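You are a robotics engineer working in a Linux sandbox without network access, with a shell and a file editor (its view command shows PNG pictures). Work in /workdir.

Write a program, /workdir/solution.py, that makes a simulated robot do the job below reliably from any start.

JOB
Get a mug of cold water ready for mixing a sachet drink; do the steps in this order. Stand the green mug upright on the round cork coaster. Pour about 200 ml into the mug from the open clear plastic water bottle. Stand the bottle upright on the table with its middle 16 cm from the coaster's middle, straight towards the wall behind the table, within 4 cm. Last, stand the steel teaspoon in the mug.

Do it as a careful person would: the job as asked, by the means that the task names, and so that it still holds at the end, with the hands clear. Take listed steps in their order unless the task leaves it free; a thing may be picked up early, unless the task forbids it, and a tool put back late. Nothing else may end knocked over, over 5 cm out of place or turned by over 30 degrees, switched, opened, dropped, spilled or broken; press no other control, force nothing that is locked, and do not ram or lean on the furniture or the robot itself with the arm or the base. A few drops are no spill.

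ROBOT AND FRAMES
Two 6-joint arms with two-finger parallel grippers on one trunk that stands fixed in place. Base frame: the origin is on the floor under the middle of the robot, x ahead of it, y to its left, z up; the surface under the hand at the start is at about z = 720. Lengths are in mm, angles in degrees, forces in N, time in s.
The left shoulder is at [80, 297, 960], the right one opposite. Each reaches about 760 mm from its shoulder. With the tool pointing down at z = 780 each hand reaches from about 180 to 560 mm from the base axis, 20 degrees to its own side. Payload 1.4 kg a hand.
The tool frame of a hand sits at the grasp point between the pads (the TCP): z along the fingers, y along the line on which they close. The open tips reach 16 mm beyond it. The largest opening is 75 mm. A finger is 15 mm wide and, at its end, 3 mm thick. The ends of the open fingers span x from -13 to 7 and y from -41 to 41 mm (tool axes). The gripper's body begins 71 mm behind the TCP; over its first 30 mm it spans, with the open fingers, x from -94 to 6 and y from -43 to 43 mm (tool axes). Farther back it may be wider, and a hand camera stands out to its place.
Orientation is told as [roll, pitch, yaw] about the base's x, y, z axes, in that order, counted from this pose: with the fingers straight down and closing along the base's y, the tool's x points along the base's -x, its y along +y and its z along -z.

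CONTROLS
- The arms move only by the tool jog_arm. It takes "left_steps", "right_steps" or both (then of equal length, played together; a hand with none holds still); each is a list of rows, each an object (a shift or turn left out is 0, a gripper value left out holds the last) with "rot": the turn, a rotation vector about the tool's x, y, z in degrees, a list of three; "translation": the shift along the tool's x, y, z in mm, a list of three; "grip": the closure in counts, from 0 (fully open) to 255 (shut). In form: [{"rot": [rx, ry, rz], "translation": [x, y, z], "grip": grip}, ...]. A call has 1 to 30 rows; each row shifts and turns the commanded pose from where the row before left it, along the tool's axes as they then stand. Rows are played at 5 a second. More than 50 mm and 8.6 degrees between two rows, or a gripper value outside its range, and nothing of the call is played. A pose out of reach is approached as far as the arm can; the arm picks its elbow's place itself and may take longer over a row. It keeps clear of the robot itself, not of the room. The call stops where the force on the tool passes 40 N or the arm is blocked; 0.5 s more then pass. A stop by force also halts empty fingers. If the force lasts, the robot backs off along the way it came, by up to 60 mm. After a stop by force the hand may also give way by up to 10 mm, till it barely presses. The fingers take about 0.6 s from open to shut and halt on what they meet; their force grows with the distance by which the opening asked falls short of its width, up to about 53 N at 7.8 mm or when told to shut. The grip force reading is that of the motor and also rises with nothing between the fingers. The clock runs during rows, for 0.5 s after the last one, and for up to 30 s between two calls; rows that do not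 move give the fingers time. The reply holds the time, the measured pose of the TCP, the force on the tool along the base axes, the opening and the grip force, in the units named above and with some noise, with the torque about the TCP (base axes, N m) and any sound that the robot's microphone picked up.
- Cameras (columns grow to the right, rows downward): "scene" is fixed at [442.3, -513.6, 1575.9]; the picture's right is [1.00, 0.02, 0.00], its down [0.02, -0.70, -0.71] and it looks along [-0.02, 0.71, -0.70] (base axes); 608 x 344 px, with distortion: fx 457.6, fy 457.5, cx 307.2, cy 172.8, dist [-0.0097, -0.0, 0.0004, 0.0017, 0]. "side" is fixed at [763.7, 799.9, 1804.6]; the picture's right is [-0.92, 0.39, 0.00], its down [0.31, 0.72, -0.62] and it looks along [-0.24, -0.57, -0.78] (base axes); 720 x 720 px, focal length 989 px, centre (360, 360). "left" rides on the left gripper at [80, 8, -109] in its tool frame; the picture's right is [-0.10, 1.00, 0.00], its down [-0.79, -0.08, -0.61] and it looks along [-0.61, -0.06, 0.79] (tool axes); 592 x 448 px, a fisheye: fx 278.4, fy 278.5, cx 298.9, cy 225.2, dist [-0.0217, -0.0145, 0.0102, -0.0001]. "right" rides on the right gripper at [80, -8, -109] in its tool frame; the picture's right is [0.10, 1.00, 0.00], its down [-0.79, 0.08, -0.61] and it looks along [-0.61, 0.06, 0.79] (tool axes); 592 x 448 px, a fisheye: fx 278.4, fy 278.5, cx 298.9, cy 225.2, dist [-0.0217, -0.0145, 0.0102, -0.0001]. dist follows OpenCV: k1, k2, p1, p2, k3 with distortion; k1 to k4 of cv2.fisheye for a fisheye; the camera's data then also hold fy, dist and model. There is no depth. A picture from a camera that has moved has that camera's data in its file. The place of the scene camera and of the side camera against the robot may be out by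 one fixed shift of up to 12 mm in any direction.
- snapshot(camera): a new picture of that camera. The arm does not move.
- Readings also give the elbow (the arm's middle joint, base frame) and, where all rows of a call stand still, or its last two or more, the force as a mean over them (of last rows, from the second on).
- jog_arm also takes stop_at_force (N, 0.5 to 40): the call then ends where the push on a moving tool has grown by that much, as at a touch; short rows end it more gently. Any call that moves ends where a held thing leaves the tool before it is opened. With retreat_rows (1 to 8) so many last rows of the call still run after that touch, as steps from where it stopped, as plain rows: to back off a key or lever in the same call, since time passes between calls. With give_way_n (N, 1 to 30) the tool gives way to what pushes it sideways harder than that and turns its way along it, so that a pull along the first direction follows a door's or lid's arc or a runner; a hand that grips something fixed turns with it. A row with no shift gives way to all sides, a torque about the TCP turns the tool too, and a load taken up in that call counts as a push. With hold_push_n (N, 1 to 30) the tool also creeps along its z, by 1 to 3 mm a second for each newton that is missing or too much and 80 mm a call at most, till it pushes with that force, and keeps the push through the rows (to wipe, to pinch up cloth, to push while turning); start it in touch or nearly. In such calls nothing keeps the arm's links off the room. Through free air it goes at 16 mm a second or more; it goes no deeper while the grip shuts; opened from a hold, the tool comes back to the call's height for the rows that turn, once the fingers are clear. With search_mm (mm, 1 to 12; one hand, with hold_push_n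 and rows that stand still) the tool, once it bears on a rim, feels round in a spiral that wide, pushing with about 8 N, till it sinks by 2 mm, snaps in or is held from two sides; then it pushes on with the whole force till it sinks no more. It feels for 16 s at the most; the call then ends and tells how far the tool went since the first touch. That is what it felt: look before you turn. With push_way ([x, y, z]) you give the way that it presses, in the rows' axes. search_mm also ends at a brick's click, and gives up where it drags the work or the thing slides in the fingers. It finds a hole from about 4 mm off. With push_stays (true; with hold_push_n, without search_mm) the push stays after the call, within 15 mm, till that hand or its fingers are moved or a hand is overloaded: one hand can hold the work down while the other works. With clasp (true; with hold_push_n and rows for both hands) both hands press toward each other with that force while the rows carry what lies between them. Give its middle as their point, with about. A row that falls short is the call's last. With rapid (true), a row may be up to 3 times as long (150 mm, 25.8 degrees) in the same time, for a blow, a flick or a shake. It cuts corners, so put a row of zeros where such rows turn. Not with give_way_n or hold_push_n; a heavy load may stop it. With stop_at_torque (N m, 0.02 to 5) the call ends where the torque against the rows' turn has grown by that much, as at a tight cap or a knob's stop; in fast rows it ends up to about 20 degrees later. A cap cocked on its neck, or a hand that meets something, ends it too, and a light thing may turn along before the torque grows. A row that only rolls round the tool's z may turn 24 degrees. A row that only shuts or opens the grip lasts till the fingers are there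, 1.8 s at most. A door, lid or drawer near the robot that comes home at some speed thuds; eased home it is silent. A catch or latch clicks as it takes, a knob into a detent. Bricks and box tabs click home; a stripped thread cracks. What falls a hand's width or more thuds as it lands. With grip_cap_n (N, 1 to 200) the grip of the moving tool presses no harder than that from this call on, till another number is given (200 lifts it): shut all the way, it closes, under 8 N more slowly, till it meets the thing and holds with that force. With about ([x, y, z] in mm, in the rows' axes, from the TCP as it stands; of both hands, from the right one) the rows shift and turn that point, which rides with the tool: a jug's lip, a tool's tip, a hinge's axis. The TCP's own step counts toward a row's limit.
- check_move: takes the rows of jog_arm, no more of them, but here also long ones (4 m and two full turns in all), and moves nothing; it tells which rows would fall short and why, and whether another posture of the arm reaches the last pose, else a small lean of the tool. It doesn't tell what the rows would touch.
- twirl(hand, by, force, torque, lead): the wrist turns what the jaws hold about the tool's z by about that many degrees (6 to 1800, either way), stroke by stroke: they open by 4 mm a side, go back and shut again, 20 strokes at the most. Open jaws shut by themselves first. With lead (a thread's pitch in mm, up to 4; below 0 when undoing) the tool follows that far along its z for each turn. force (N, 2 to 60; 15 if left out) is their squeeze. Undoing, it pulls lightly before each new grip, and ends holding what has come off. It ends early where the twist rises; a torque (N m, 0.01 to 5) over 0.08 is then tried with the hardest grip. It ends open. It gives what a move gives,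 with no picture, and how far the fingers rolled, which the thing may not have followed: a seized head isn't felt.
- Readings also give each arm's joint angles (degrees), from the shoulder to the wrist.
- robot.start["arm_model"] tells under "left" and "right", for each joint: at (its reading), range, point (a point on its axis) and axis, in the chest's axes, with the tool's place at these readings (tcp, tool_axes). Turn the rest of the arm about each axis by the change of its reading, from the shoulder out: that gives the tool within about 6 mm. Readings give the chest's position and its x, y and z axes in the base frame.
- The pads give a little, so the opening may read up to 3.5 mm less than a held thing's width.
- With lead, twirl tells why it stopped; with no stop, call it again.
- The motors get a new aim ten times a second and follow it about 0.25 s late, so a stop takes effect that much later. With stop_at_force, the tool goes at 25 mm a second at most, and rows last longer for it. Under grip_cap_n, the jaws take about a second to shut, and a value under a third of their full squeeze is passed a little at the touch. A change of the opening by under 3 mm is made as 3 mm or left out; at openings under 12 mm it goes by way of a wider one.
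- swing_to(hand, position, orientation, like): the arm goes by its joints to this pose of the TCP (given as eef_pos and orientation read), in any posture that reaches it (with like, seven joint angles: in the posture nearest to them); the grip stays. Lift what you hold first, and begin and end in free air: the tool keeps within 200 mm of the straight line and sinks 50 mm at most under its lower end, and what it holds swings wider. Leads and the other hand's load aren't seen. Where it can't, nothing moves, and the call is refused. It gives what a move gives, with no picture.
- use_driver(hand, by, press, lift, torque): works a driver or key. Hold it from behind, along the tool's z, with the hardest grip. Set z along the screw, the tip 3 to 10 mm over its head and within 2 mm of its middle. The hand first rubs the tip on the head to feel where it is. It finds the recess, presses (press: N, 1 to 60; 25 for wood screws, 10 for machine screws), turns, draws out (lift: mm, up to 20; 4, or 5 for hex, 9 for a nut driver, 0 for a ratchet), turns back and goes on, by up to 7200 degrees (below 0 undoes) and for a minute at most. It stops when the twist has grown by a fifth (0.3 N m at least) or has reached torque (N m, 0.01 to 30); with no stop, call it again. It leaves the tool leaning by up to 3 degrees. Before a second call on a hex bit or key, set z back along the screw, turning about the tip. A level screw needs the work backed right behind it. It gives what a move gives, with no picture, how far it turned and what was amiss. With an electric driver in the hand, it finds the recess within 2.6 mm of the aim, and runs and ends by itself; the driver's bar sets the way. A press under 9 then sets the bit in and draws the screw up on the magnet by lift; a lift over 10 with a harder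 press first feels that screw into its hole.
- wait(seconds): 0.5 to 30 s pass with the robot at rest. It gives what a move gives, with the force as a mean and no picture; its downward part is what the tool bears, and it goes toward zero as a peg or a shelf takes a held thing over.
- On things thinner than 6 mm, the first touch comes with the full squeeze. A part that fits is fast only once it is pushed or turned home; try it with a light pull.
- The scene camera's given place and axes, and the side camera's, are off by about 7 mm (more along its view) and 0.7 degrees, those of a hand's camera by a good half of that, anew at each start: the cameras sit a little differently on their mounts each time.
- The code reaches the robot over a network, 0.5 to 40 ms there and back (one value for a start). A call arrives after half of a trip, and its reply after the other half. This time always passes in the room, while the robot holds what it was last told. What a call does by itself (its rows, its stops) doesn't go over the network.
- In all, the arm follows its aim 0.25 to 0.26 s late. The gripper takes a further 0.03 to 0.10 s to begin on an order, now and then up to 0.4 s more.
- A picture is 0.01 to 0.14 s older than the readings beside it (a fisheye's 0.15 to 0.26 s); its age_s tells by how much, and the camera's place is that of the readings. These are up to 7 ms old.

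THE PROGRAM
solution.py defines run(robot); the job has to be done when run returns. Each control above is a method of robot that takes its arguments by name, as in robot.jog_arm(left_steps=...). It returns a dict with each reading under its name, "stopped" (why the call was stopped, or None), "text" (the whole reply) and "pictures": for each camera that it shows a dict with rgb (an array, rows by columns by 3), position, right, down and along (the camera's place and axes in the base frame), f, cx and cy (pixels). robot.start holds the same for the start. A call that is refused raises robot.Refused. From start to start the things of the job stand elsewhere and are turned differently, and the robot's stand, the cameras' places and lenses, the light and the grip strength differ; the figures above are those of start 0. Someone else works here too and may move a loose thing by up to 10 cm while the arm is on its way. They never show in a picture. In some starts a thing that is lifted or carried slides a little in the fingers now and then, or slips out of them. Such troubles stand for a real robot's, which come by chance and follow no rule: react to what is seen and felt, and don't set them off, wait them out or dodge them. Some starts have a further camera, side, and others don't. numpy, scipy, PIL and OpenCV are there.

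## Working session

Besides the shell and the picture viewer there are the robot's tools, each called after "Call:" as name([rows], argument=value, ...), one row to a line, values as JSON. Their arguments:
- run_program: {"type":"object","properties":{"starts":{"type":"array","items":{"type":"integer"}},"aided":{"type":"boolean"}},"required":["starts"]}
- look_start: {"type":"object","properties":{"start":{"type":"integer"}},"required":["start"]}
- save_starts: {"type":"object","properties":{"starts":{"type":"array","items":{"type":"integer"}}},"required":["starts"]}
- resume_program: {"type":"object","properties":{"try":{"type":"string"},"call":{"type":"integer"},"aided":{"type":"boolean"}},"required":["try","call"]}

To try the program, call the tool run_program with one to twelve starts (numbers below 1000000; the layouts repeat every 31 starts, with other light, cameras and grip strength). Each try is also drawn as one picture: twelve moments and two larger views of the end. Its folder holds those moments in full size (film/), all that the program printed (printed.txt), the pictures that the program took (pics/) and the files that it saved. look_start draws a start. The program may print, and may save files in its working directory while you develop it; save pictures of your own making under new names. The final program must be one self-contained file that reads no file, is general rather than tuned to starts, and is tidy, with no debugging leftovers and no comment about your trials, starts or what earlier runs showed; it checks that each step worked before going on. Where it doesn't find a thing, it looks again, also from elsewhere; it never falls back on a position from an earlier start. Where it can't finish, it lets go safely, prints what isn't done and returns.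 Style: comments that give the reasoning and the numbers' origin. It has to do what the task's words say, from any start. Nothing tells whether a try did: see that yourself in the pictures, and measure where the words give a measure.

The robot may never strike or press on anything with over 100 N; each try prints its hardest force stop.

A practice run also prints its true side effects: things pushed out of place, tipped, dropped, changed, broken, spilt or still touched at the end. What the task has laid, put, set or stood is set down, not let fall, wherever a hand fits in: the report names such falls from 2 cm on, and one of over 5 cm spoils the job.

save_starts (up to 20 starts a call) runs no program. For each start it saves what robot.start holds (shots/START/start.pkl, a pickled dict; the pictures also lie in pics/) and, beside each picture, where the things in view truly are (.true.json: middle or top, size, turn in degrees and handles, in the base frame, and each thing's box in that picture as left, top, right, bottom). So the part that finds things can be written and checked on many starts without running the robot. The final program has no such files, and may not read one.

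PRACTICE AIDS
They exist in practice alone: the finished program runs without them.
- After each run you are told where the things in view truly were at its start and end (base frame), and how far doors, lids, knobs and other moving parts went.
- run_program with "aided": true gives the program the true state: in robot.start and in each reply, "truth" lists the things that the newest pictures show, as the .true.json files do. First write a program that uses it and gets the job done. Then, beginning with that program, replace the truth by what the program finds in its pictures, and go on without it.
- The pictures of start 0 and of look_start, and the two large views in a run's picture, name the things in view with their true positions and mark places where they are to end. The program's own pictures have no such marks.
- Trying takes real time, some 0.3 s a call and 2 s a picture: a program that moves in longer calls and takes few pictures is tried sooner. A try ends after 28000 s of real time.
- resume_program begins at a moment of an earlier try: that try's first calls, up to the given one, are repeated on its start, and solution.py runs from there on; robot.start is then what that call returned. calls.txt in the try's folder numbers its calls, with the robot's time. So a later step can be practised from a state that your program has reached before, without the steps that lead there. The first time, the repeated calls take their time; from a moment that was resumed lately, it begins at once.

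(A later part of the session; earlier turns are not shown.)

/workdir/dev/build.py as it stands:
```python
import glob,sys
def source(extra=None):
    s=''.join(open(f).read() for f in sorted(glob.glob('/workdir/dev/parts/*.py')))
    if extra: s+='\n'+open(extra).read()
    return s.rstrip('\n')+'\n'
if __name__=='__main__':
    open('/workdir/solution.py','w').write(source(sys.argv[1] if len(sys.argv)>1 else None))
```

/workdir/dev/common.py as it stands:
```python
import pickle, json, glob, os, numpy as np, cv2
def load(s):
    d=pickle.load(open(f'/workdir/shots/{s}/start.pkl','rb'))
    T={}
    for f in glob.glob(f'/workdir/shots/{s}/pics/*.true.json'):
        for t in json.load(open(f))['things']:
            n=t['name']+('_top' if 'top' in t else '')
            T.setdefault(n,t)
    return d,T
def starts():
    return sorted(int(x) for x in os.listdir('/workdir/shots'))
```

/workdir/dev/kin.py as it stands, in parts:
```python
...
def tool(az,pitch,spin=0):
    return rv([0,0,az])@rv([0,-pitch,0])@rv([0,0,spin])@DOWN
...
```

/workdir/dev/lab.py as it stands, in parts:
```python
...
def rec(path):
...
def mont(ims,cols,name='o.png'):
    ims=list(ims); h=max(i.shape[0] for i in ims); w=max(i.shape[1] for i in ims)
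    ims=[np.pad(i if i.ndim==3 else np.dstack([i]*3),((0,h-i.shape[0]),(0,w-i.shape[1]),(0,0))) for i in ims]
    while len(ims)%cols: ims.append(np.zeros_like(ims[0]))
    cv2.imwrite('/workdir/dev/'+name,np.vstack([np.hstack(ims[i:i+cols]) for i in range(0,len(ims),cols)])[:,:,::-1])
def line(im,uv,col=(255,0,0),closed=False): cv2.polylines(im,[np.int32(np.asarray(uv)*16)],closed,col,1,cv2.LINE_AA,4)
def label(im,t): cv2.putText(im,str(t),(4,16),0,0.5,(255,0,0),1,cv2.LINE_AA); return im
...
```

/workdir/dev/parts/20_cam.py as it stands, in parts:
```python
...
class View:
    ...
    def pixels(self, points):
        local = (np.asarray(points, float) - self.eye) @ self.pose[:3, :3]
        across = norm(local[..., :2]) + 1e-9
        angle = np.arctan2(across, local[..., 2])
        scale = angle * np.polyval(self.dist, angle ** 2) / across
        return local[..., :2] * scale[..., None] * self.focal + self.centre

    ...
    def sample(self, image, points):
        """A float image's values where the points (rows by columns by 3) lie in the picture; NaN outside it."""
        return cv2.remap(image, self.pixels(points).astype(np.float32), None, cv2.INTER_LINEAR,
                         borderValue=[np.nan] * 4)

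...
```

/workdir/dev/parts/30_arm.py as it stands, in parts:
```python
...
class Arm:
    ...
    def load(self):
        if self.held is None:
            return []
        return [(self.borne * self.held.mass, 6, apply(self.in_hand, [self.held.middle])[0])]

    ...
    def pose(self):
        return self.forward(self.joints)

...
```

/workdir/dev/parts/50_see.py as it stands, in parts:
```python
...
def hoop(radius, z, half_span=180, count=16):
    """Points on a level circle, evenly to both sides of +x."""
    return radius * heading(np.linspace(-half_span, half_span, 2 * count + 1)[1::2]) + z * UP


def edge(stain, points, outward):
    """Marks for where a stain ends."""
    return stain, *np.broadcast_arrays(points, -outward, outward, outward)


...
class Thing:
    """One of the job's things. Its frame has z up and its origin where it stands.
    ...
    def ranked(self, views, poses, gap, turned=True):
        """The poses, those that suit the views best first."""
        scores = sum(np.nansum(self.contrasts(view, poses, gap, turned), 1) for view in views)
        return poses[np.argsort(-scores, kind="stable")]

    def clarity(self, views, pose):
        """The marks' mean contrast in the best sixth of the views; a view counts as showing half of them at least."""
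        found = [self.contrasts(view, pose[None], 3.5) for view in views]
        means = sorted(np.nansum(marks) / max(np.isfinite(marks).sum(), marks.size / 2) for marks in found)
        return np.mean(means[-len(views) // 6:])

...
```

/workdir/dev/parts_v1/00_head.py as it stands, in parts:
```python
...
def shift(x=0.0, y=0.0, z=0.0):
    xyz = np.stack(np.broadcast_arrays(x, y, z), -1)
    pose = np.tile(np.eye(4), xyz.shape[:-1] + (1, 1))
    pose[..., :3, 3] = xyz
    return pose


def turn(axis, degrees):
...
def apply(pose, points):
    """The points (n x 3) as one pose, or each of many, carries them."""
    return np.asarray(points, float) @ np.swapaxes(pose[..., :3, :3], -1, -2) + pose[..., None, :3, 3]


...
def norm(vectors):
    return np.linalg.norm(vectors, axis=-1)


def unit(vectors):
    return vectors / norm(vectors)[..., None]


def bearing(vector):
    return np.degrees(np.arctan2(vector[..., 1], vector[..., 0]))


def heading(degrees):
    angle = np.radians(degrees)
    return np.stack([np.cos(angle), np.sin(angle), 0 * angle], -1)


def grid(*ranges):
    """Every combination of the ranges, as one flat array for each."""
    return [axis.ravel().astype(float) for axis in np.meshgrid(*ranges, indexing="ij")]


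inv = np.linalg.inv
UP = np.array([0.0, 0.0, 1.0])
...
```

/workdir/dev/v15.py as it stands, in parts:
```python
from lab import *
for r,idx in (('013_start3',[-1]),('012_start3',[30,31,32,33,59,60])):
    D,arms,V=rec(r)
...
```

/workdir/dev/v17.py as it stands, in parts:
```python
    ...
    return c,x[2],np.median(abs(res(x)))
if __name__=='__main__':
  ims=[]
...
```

View /workdir/dev/o.png

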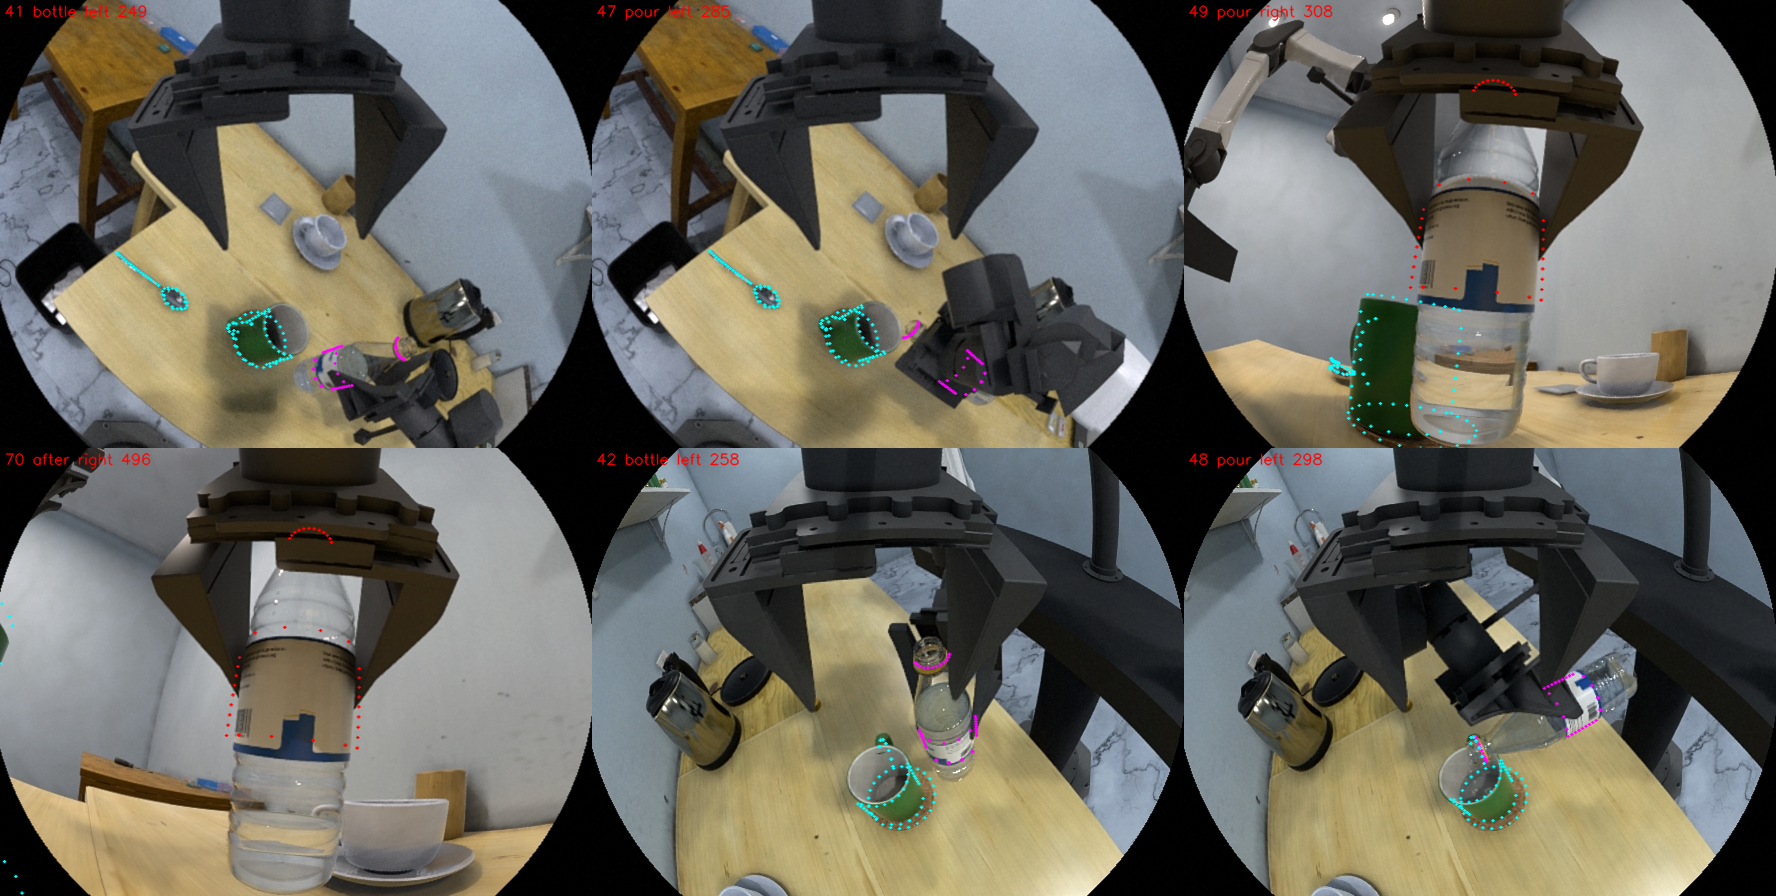

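```bash
cd /workdir/dev; cat > v21.py <<'E'
from lab import *
from v10 import show
def marks(v,pose,sq):
    e=apply(inv(pose),[v.eye])[0]; F=pose@turn('z',bearing(e)); out=[]
    for z in (0,8,66.5,112.5,137): out.append(apply(F,hoop(32 if z else 27,z,80,30)*[1,sq,1]))
    for a in (-77,77): out.append(apply(F,(32*heading(np.full(20,a))+np.outer(np.linspace(8,137,20),UP))*[1,sq,1]))
    return out
ims=[]
for r,idx,tips in (('014_start0',(39,42,49,70),(0,0,-9,-9)),('014_start3',(39,43,50,57),(0,0,0,0))):
  D,arms,V=rec(r)
  for i,t in zip(idx,tips):
    v=V[i]; pose=v.tool@turn('y',t)@v.extra['in_hand']
    im=cv2.resize(np.uint8((v.rgb*(220/np.percentile(v.rgb,97))).clip(0,255)),None,fx=2,fy=2,interpolation=cv2.INTER_CUBIC)
    for P in marks(v,pose,(v.width+1.5)/64): line(im,v.pixels(P)*2+0.5)
    ims.append(label(im[::-1,::-1][200:,370:790].copy(),f'{i} {v.width}'))
mont(ims,4)
E
python v21.py
```

```text
(no output)
```

View /workdir/dev/o.png

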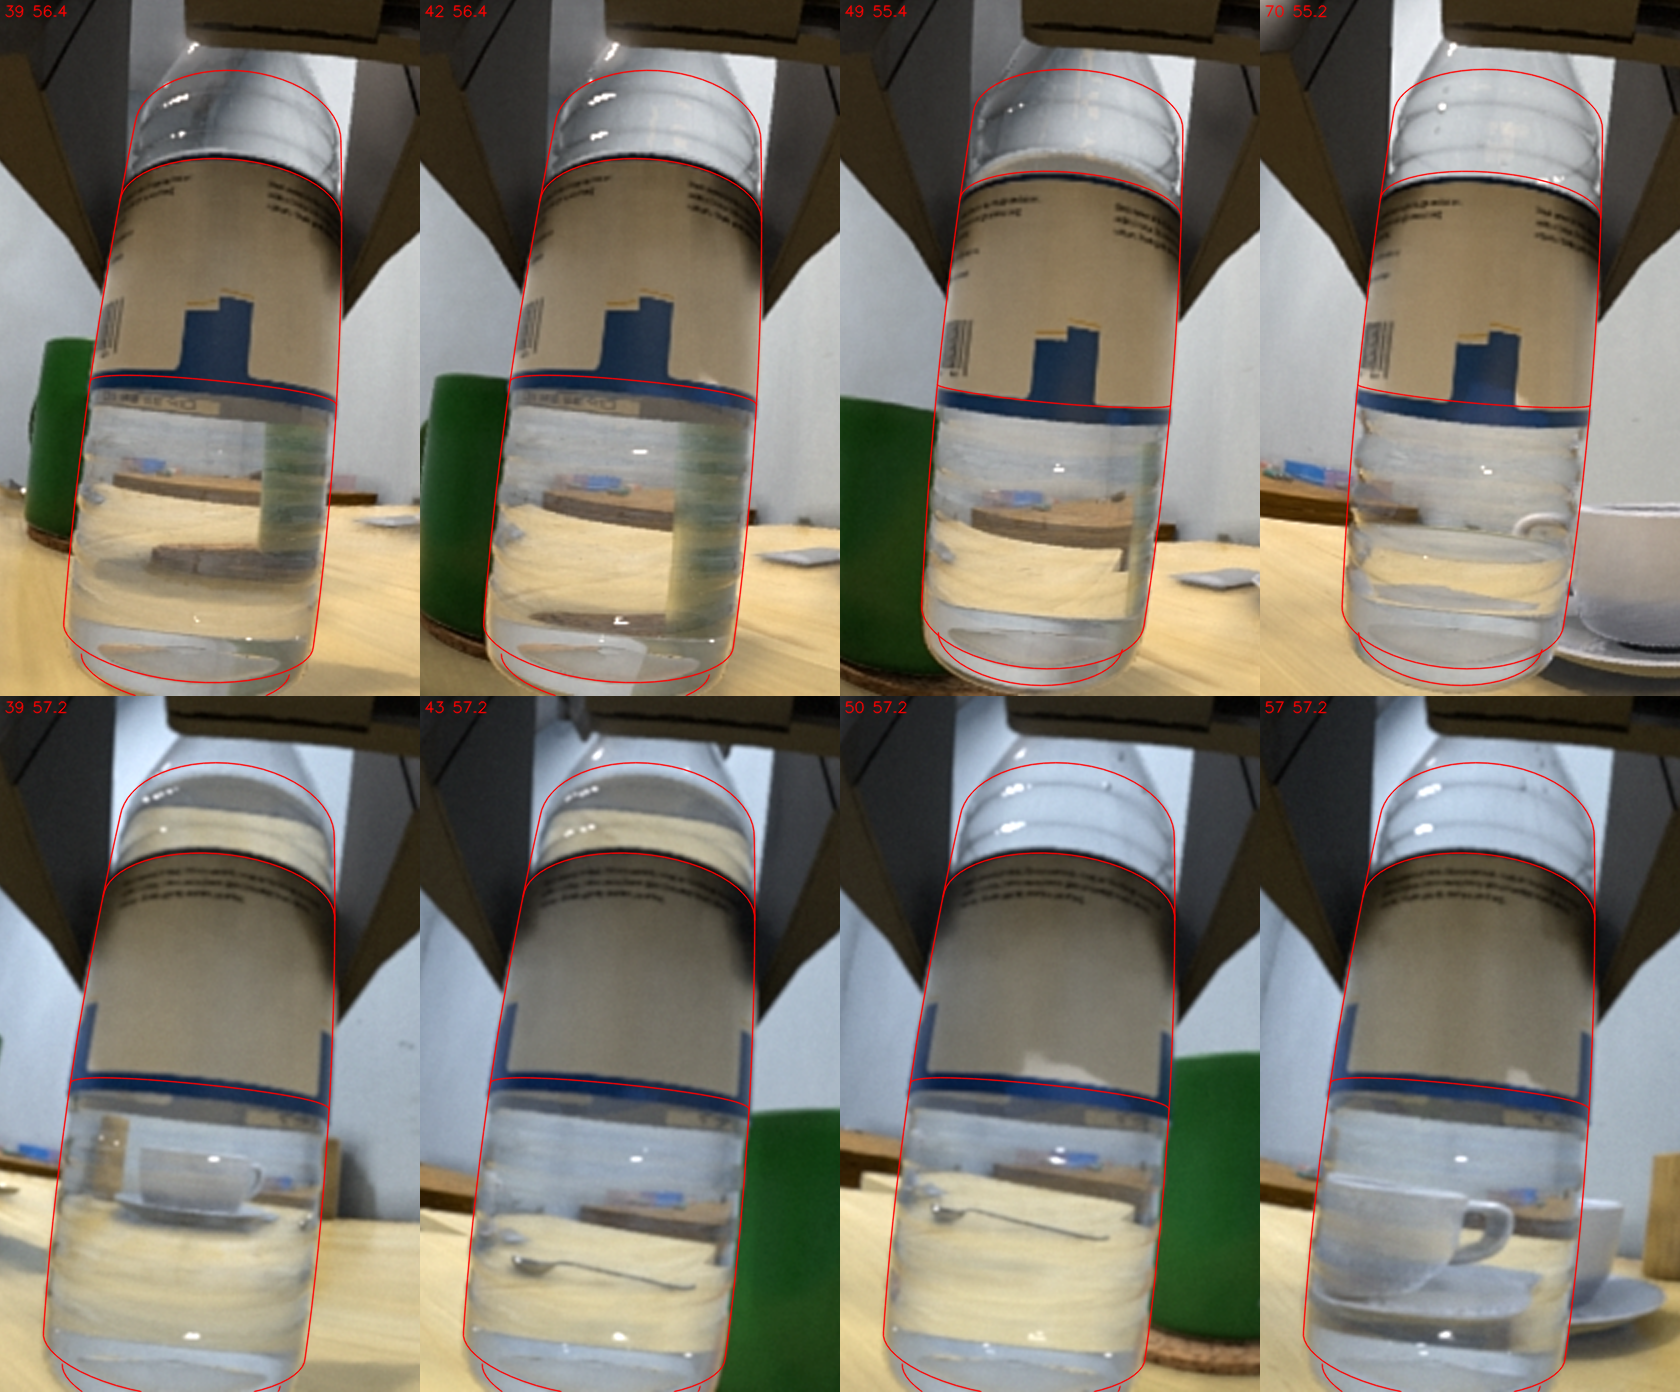

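```bash
cd /workdir/dev; cat > w1.py <<'E'
from lab import *
rim=Thing("rim",0,[(0,39,95)],[(0,0,48,39)],[hoop(39,0)],facing=[edge("grey",hoop(38,95,count=24),hoop(1,0,count=24))])
def fit(v,m):
    steps=np.arange(-15,16,3)
    poses=rim.ranked([v],shift(*grid(m[0]+steps,m[1]+steps,[726])),4.0)
    p=poses[0]
    for st in (1,0.5,0.2):
        for _ in range(3): p=rim.ranked([v],p@shift(*grid([0,-st,st],[0,-st,st],[0])),2.0)[0]
    return p[:3,3],rim.clarity([v],p)
def wall(v,c,img):
    z=np.arange(0,95,0.5); ang=np.arange(-75,76,2.5)+bearing(c-v.eye)
    P=c+35*heading(ang)[None]+z[:,None,None]*UP
    X=v.eye+(P-v.eye)*((c[2]+95-v.eye[2])/(P[...,2:]-v.eye[2]))
    vis=(norm(X-c-95*UP)<35)&(((X-c)@unit((v.eye-c)*[1,1,0])<0)|(norm(X-c-95*UP)<32.5))
    return z,np.where(vis[...,None],v.sample(img,P),np.nan)
def prof(v,c,w=(-1,-0.25,1),span=5):
    z,W=wall(v,c,v.logs); F=W@np.array(w); n=int(span*2)
    M=np.lib.stride_tricks.sliding_window_view(F,n,axis=0).mean(-1)
    d=M[:-n]-M[n:]; zz=z[n:n+len(d)]-0.25
    cnt=np.isfinite(d).sum(1)
    return zz,np.nansum(d.clip(-0.05,0.25),1)/np.maximum(cnt,25)
if __name__=='__main__':
  ims=[]
  for r,idx in (('014_start3',[31,33,42,44,45,46,47,48,49,52,53,54,55,56,60,61,70,76]),('014_start0',[31,32,33,41,43,47,54,59,60,61,62,64,65,66,67,68,69]),('012_start3',[36,44,48,52,56,58])):
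    D,arms,V=rec(r); T=[v.truth['mug'] for v in V[30:] if 'mug' in v.truth][-1]; m=np.array(T['centre'])-19*heading(T['yaw'])
    for i in idx:
        v=V[i]; c,cl=fit(v,m); zz,p=prof(v,c); p[(zz<12)|(zz>84)]=0; k=p.argmax(); far=abs(zz-zz[k])>8
        print(r,i,'d %.0f el %.0f'%(norm(v.eye-c-95*UP),np.degrees(np.arcsin(unit(v.eye-c-95*UP)[2]))),(c-m)[:2],'%.2f'%cl,'level %.1f  %.3f next %.3f'%(zz[k],p[k],p[far].max()))
        z,W=wall(v,c,v.rgb.astype(np.float32)); im=np.uint8(np.nan_to_num(W*(220/np.nanpercentile(W,97))).clip(0,255))[::-1]; im=cv2.resize(im,(140,285))
        y=int(285-zz[k]*3); im[y,:12]=(255,0,0); ims.append(label(im,f'{i} {p[k]:.2f}'))
  mont(ims,12)
E
python w1.py
```

```text
014_start3 31 d 201 el 88 [-3.  -3.7] 0.98 level 42.8  0.008 next 0.008
014_start3 33 d 198 el 58 [-1.2 -4.2] 0.92 level 27.2  0.022 next 0.020
014_start3 42 d 331 el 60 [-1.5 -4.5] 0.89 level 23.8  0.017 next 0.016
014_start3 44 d 330 el 60 [-1.2 -4.2] 0.77 level 59.8  0.034 next 0.022
014_start3 45 d 331 el 60 [-0.8 -4.8] 0.75 level 57.2  0.035 next 0.019
014_start3 46 d 331 el 60 [-1. -4.] 0.74 level 56.8  0.032 next 0.019
014_start3 47 d 331 el 60 [-0.8 -4. ] 0.79 level 15.8  0.076 next 0.036
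014_start3 48 d 331 el 60 [-0.5 -4.3] 0.78 level 34.2  0.079 next 0.034
014_start3 49 d 331 el 60 [-1.3 -3.7] 0.95 level 34.2  0.093 next 0.026
014_start3 52 d 331 el 60 [-1.5 -3.2] 0.80 level 34.2  0.089 next 0.034
014_start3 53 d 331 el 60 [-1.  -3.5] 0.78 level 34.8  0.090 next 0.037
014_start3 54 d 331 el 60 [-1.  -3.5] 0.78 level 41.8  0.089 next 0.045
014_start3 55 d 331 el 60 [-1.2 -3.5] 0.75 level 51.8  0.111 next 0.038
014_start3 56 d 332 el 60 [-1.2 -4.5] 0.91 level 50.8  0.098 next 0.025
014_start3 60 d 197 el 70 [-1. -3.] 0.96 level 50.2  0.085 next 0.005
014_start3 61 d 200 el 49 [-0.5 -5.3] 0.87 level 51.2  0.160 next 0.028
014_start3 70 d 273 el 40 [ 0.7 -1.5] 0.91 level 51.2  0.107 next 0.052
014_start3 76 d 273 el 40 [ 1.7 -1.5] 0.85 level 55.2  0.087 next 0.072
014_start0 31 d 200 el 87 [-2.8  0. ] 0.97 level 29.8  0.011 next 0.008
014_start0 32 d 199 el 70 [-3.2  0.3] 0.97 level 16.8  0.012 next 0.006
014_start0 33 d 199 el 58 [-3.5  0.7] 0.97 level 25.2  0.021 next 0.019
014_start0 41 d 396 el 52 [-2.5  1.5] 0.86 level 19.8  0.084 next 0.043
014_start0 43 d 396 el 52 [-2.8  0.8] 0.81 level 20.2  0.074 next 0.048
014_start0 47 d 395 el 52 [-3.2  1.5] 0.85 level 19.8  0.074 next 0.050
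014_start0 54 d 395 el 52 [-3.3  1.7] 0.85 level 17.2  0.084 next 0.050
014_start0 59 d 395 el 52 [-2.3  3.2] 0.89 level 19.8  0.077 next 0.050
014_start0 60 d 395 el 52 [-2.3  3.2] 0.88 level 19.8  0.090 next 0.037
014_start0 61 d 395 el 52 [-2.2  3.2] 0.90 level 37.8  0.074 next 0.034
014_start0 62 d 394 el 52 [-2.7  3. ] 0.85 level 37.8  0.085 next 0.032
014_start0 64 d 395 el 52 [-2.1  3.2] 0.90 level 38.8  0.076 next 0.028
014_start0 65 d 395 el 52 [-2.3  3.2] 0.91 level 37.8  0.080 next 0.029
014_start0 66 d 395 el 52 [-2.3  3.2] 0.91 level 38.2  0.085 next 0.028
014_start0 67 d 395 el 52 [-2.3  3.2] 0.90 level 41.2  0.078 next 0.028
014_start0 68 d 394 el 52 [-2.3  3.3] 0.90 level 72.8  0.081 next 0.035
014_start0 69 d 394 el 52 [-2.3  3.7] 0.92 level 71.2  0.079 next 0.041
012_start3 36 d 245 el 48 [-0.7 -5.5] 0.77 level 83.8  0.043 next 0.040
012_start3 44 d 245 el 48 [-0.8 -5.3] 0.70 level 42.2  0.051 next 0.043
012_start3 48 d 244 el 48 [-1.7 -4.8] 0.76 level 82.8  0.058 next 0.045
012_start3 52 d 244 el 48 [-1. -5.] 0.80 level 80.8  0.055 next 0.045
012_start3 56 d 244 el 48 [-0.5 -4.2] 0.79 level 52.8  0.066 next 0.058
012_start3 58 d 243 el 48 [-0.4 -3.7] 0.77 level 51.8  0.097 next 0.026
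```

View /workdir/dev/o.png

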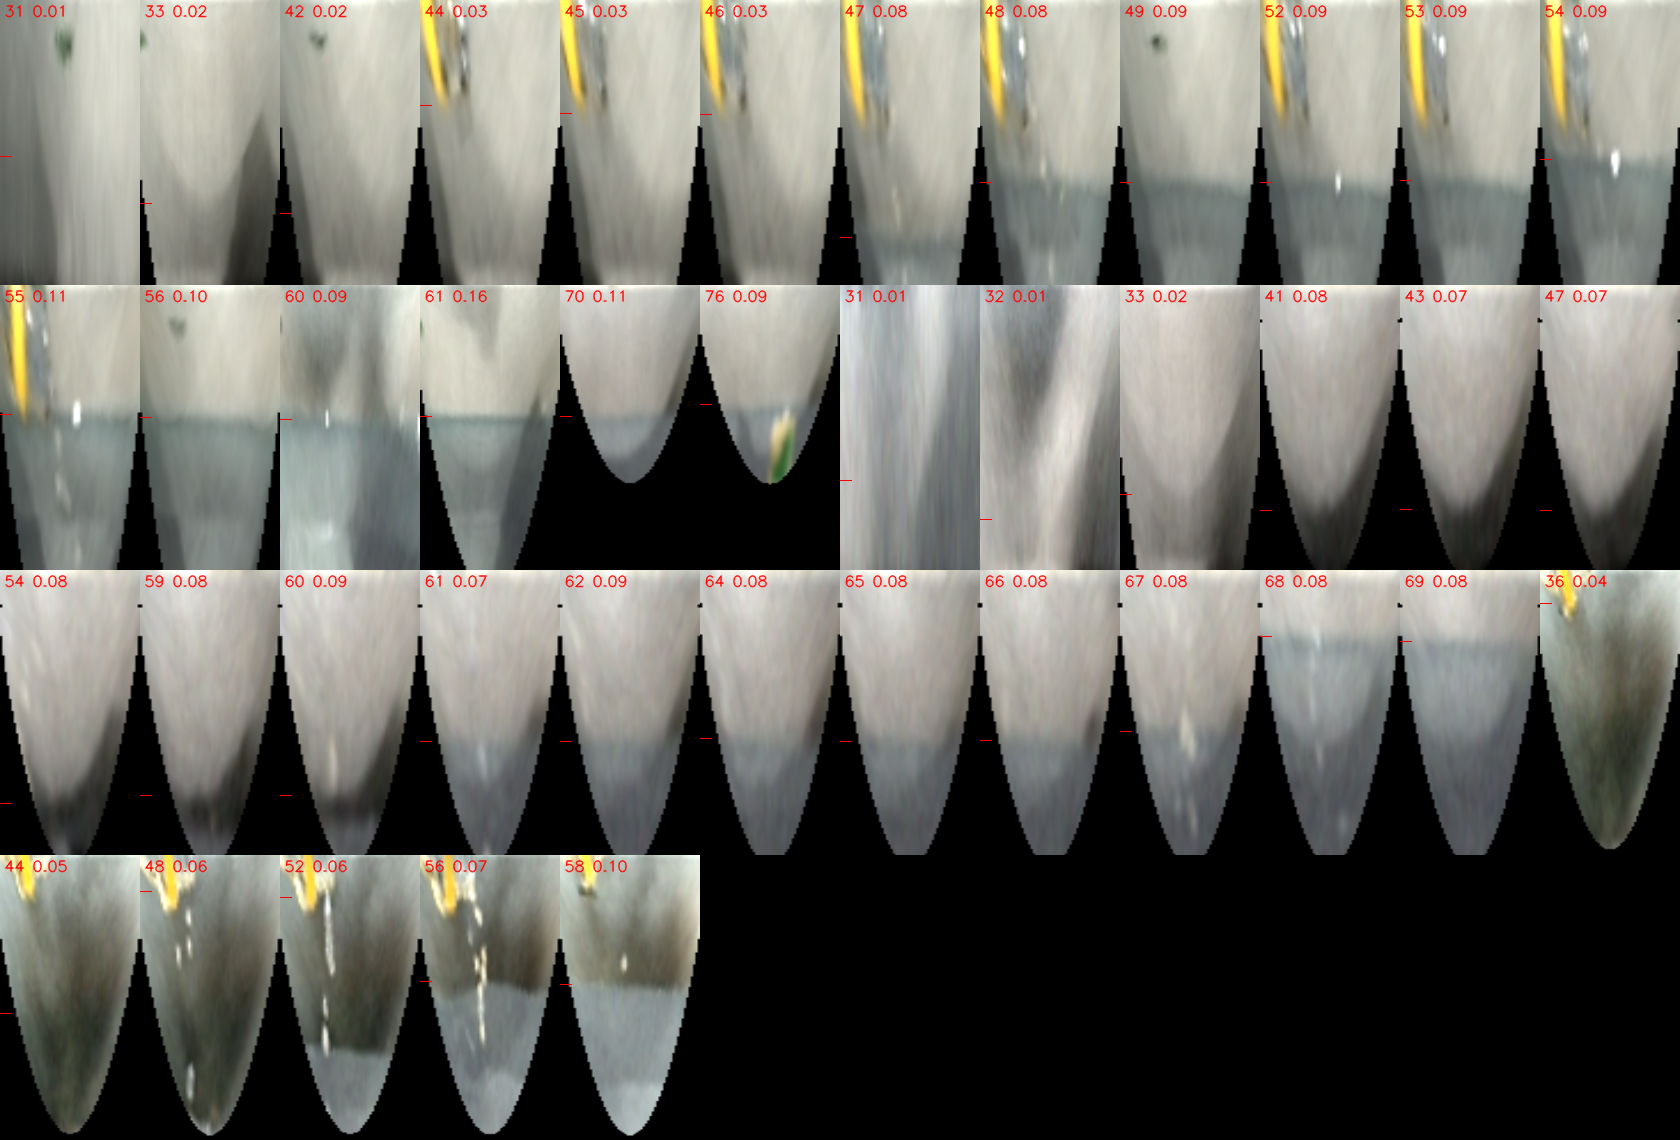

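```bash
cd /workdir/dev; cat > w2.py <<'E'
from w1 import *
import warnings; warnings.simplefilter('ignore')
ims=[]
def plot(z,curves,t):
    im=np.full((285,260,3),255,np.uint8); im[:,130]=200
    for zz in range(0,95,10): im[284-zz*3,::5]=150
    for c,col in curves:
        ok=np.isfinite(c); line(im,np.column_stack([130+c[ok].clip(-.3,.3)*430,285-z[ok]*3]),col)
    im[:,0]=0; im[0]=0
    return label(im,t)
for r,ref,idx in (('014_start3',44,[46,47,48,55,56]),('014_start0',43,[47,60,61,67,68,69]),('012_start3',36,[44,48,52,56,58]),('014_start3',None,[60,61,70,33,32]),('014_start0',None,[32,33,43])):
    D,arms,V=rec(r); T=[v.truth['mug'] for v in V[30:] if 'mug' in v.truth][-1]; m=np.array(T['centre'])-19*heading(T['yaw'])
    if ref: v=V[ref]; c,_=fit(v,m); z,R=wall(v,c,v.logs)
    for i in idx:
        v=V[i]; c,cl=fit(v,m); z,W=wall(v,c,v.logs)
        med=lambda A: np.where(np.isfinite(A).sum(1)>8,np.nanmedian(A,1),np.nan)
        cs=[(med(W[...,2]-W[...,0]),(0,0,255))]
        if ref: Dd=W-R; cs+=[(med(Dd[...,2]-Dd[...,0]),(255,0,0)),(med(Dd[...,1])/2,(0,160,0))]
        ims.append(plot(z,cs,f'{r[1:3]}{r[-1]} {i}'))
mont(ims,6)
E
python w2.py
```

```text
(no output)
```

View /workdir/dev/o.png

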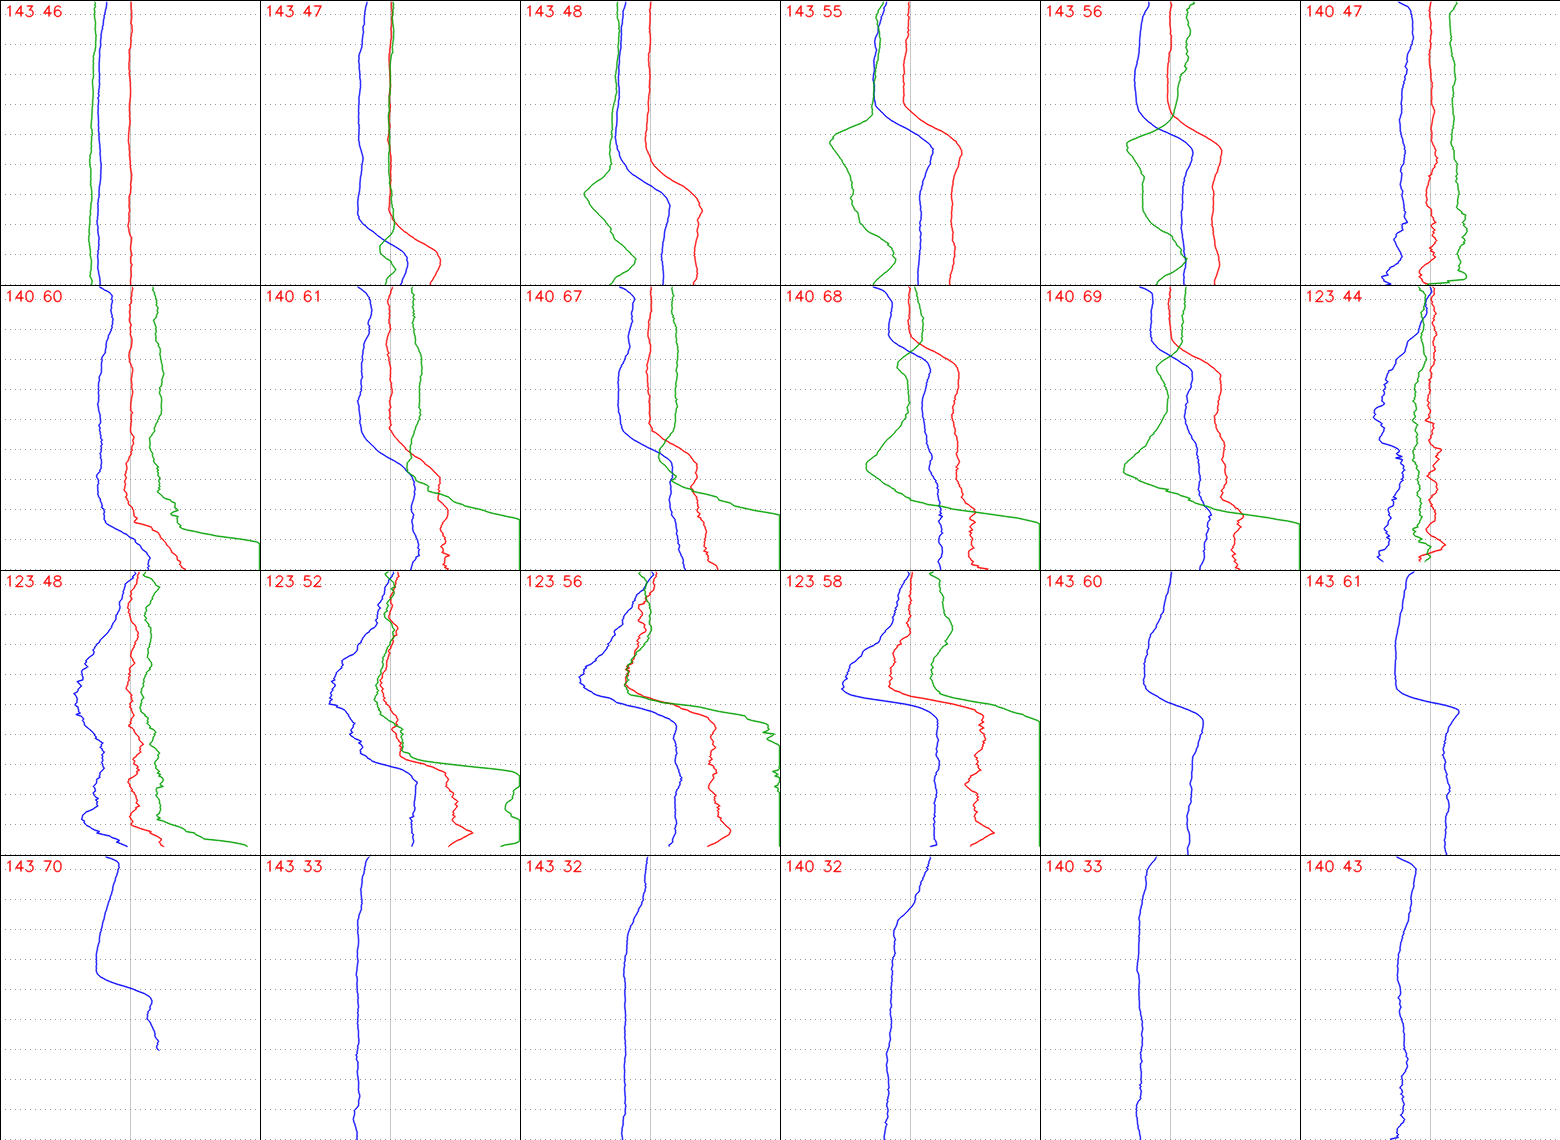

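```bash
cd /workdir/dev; cat f2.py | head -50; cat v14.py; cat > g1.py <<'E'
import glob,json,pickle,numpy as np
from lab import *
for s in range(31):
    T={}
    for f in glob.glob(f'/workdir/shots/{s}/pics/*.true.json'):
        d=json.load(open(f)); d=d['things'] if isinstance(d,dict) and 'things' in d else d
        for t in d:
            if 'centre' in t: T.setdefault(t['name'],t)
    c=np.array(T['coaster']['centre']); g=c+[160,0,0]; out=[]
    for n,t in T.items():
        if n in('mug','water bottle','coaster'): continue
        loc=apply(inv(shift(*t['centre'])@turn('z',t['yaw'])),[g])[0]; sz=np.array(t['size'][:2])/2
        if t['tilt']>45: sz=np.array([t['size'][0],t['size'][2]])/2
        out.append((round(norm((abs(loc[:2])-sz).clip(0))-32),n))
    print(s,c[:2],T['water bottle']['centre'][:2],sorted(out)[:2])
E
python g1.py
```

```text
from f1 import *
def job(k):
    arms,th,T=world(k); J=Job.__new__(Job); J.arms=arms; J.things=tuple(th.values()); J.coaster,J.mug,J.bottle,J.spoon=J.things
    far = max(J.coaster.place[0] + 160, *(thing.place[0] for thing in J.things)) + 75; J.backdrop=(far + 1e4, 0, 1e4, TABLE_Z + 240)
    return J
if __name__=='__main__':
  import io,contextlib
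  for k in range(31):
    J=job(k); best=lambda pl:max(pl,key=lambda o:o[0])
    a=best(J.plan_mug()); J.mug.pose=J.coaster.pose@shift(z=6)@turn('z',bearing(J.mug.pose[:3,0]))
    b=best(J.plan_bottle()); J.bottle.pose=shift(*J.bottle_goal())
    with contextlib.redirect_stdout(io.StringIO()): c=list(J.plan_spoon())
    print(k,a[1].name[0],round(a[0]),b[1].name[0],round(b[0]),'spoon yaw',round(bearing(J.spoon.pose[:3,0])),[max(round(float(o[0])),0) for o in c])
from lab import *
from v8 import truepose,d
R={}
for r in ['008_start1','008_start4','008_start17','008_start10','012_start3']:
    D,arms,V=rec(r)
    for th in make_bottle(),make_mug(),make_coaster(),make_spoon():
        p,c=th.search(V[:22],np.arange(230,800,7),np.arange(-500,550,7),720); print(th.name,round(c,2),d(p,truepose(tr(D['start']['truth']),th.name)) if D['start'].get('truth') else '',end=' ')
        for i,v in enumerate((V[:30] if th.name=='bottle' else V[:24]) if r[:3]=='012' else V):
            if norm(v.eye-p[:3,3])<520 and np.isfinite(th.contrasts(v,p[None],4)).mean()>0.6:
                q,c=th.search([v],p[0,3]+np.arange(-120,120,5)+2,p[1,3]+np.arange(-120,120,5)+3,720)
                f=th.search([v],p[0,3]+np.arange(-120,120,5),p[1,3]+np.arange(-120,120,5)+(200 if p[1,3]<0 else -200),720)[1]
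                R.setdefault(th.name,[]).append((norm(d(q,p)[:2]),q[2,3]-720,c,f,norm(v.eye-p[:3,3]-th.middle)))
    print()
for k,a in R.items():
    a=np.array(a); print(k,len(a),'err',np.percentile(a[:,0],[50,80,90,95]),'bad',a[a[:,0]>12][:,[0,2]].tolist(),'true',np.percentile(a[:,2],[0,5,20,50]),'false',np.percentile(a[:,3],[50,90,100]))
    n=a[a[:,4]<250]; print(n.T)Traceback (most recent call last):
  File "/workdir/dev/g1.py", line 12, in <module>
    loc=apply(inv(shift(*t['centre'])@turn('z',t['yaw'])),[g])[0]; sz=np.array(t['size'][:2])/2
                                               ~^^^^^^^
KeyError: 'yaw'
```

```bash
cd /workdir/dev; sed -i "s/t\['yaw'\]/t.get('yaw',0)/; s/t\['tilt'\]/t.get('tilt',0)/" g1.py; python g1.py; cat f1.py | head -30; cat v8.py | head -20
```

```text
from lab import *
from common import load
from v8 import truepose
import time
class FArm(S.Arm):
    def __init__(s,side):
        s.side=side; s.name='left' if side>0 else 'right'; s.offsets=np.zeros(6); s.base=np.eye(4); s.held=None; s.q=PARK.copy(); s.w=75.; s.in_hand=np.eye(4); s.borne=0; s.intended=[]
        s.mount=shift(80,8*side,-109)@turn('y',-37.6)@turn('z',90)
    joints=property(lambda s:s.q); width=property(lambda s:s.w)
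def world(k):
    d,T=load(k); L,R=FArm(1),FArm(-1); L.other,R.other=R,L
    th=dict(coaster=make_coaster(),mug=make_mug(),bottle=make_bottle(),spoon=make_spoon())
    for n,t in th.items(): t.pose=truepose(T,n)
    return (L,R),th,T
def hand(az,pitch): return turn('z',az)@turn('y',-pitch)@DOWN
if __name__=='__main__':
  AZ=np.arange(-120,121,10.)
  for k in range(31):
    try: arms,th,T=world(k)
    except KeyError as e: print(k,'missing',e); continue
    mug,coaster,bottle,spoon=th.values(); out=f'{k:2d} m{mug.place[:2].round()} c{coaster.place[:2]} b{bottle.place[:2]}'
    rest=np.vstack([solids_of(t) for t in (coaster,bottle,spoon)])
    def ms(pose): s=solids_of(mug,pose); s[0,3]-=35; return s
    for a in arms:
        best=(-1e3,)
        for pitch in (20,35,50,62):
            for side in (-1,1):
                def G(c): return shift(*c)@turn('z',AZ)@shift(0,37*side,95-8)@hand(0,pitch)
                up=shift(z=np.array([0,45.]))
                m1=merit(a,up@G(mug.place)[:,None],np.vstack([rest,ms(mug.pose)]),30)
from lab import *
import time
def truepose(T,n):
    t=T[{'mug':'mug','coaster':'coaster','bottle':'water bottle','spoon':'teaspoon'}[n]]; c=np.array(t['centre'],float); y=t['yaw']
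    c+={'mug':-19,'spoon':47}.get(n,0)*heading(y)
    return shift(c[0],c[1],720)@turn('z',y if n in('mug','spoon') else 0)
def d(p,q): return np.r_[(p-q)[:2,3],(bearing(p[:3,0])-bearing(q[:3,0])+180)%360-180]
if __name__=='__main__':
  for r in ['008_start1','008_start4','008_start17','008_start10']:
    D,arms,V=rec(r); T=tr(D['start']['truth'])
    for th in make_mug(),make_coaster(),make_bottle(),make_spoon():
        t=time.time(); p,c=th.search(V[:22],np.arange(230,800,7),np.arange(-500,550,7),720)
        print(r,th.name,d(p,truepose(T,th.name)),round(c,2),round(time.time()-t,1))
        o=[]
        for i,v in enumerate(V):
            if np.isfinite(th.contrasts(v,p[None],4)).mean()>0.6:
                q,c=th.search([v],p[0,3]+np.arange(-120,120,5),p[1,3]+np.arange(-120,120,5),720)
                # false: best elsewhere
                f=th.search([v],p[0,3]+np.arange(-120,120,5),p[1,3]+np.arange(-120,120,5)+(250 if p[1,3]<0 else -250),720)[1]
                o.append(f'{i}:{norm(d(q,p)[:2]):.0f}/{d(q,p)[2]:.0f}/{c*100:.0f}/{f*100:.0f}')Traceback (most recent call last):
  File "/workdir/dev/g1.py", line 12, in <module>
    loc=apply(inv(shift(*t['centre'])@turn('z',t.get('yaw',0))),[g])[0]; sz=np.array(t['size'][:2])/2
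                                                                                     ~^^^^^^^^
KeyError: 'size'
```

```bash
cd /workdir/dev; sed -i "s/if 'centre' in t: T/if 'centre' in t and 'size' in t: T/" g1.py; python g1.py
```

```text
0 [465. 122.] [446.0, -44.0] [(202, 'teaspoon'), (327, 'electric kettle')]
1 [386.  32.] [377.0, -98.0] [(184, 'lid'), (209, 'teaspoon')]
2 [499.  93.] [504.0, -83.0] [(180, 'electric kettle'), (186, 'teaspoon')]
3 [470.  67.] [489.0, -123.0] [(122, 'teaspoon')]
4 [499. -59.] [495.0, -281.0] [(124, 'lid'), (275, 'teaspoon')]
5 [464. -83.] [504.0, -232.0] [(104, 'teaspoon'), (119, 'lid')]
6 [422. -83.] [462.0, -308.0] [(120, 'lid'), (130, 'teaspoon')]
7 [423. 259.] [436.0, 110.0] [(51, 'teaspoon'), (411, 'lid')]
8 [394. -90.] [383.0, -228.0] [(69, 'lid'), (307, 'teaspoon')]
9 [417. 222.] [377.0, -35.0] [(113, 'teaspoon'), (374, 'lid')]
10 [410.  -3.] [394.0, -115.0] [(149, 'lid'), (185, 'teaspoon')]
11 [432.  29.] [412.0, -121.0] [(95, 'teaspoon'), (232, 'lid')]
12 [470. -86.] [456.0, -352.0] [(67, 'lid'), (95, 'teaspoon')]
13 [543.  59.] [580.0, -94.0] [(152, 'teaspoon')]
14 [352.  50.] [388.0, -136.0] [(118, 'teaspoon'), (203, 'lid')]
15 [444. 215.] [457.0, 68.0] [(121, 'teaspoon'), (369, 'lid')]
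16 [523.  69.] [492.0, -39.0] [(202, 'lid'), (245, 'teaspoon')]
17 [445. -86.] [434.0, -341.0] [(121, 'lid'), (223, 'teaspoon')]
18 [449.  71.] [461.0, -55.0] [(97, 'teaspoon'), (557, 'drink sachet')]
19 [419.  62.] [401.0, -112.0] [(244, 'teaspoon'), (264, 'lid')]
20 [397.   2.] [382.0, -141.0] [(154, 'lid'), (200, 'teaspoon')]
21 [ 471. -143.] [471.0, -244.0] [(80, 'lid'), (158, 'teaspoon')]
22 [349.  -7.] [350.0, -217.0] [(147, 'lid'), (148, 'teaspoon')]
23 [419. -71.] [432.0, -215.0] [(82, 'lid'), (190, 'teaspoon')]
24 [439.  19.] [419.0, -213.0] [(205, 'teaspoon')]
25 [421. 275.] [443.0, 50.0] [(196, 'teaspoon'), (377, 'lid')]
26 [446. 130.] [470.0, -72.0] [(128, 'teaspoon'), (285, 'lid')]
27 [297. 132.] [322.0, -65.0] [(99, 'teaspoon'), (293, 'lid')]
28 [418. 138.] [422.0, -37.0] [(74, 'teaspoon'), (340, 'lid')]
29 [462. -10.] [488.0, -122.0] [(121, 'teaspoon'), (216, 'lid')]
30 [424. 195.] [417.0, 8.0] [(96, 'teaspoon'), (347, 'lid')]
```

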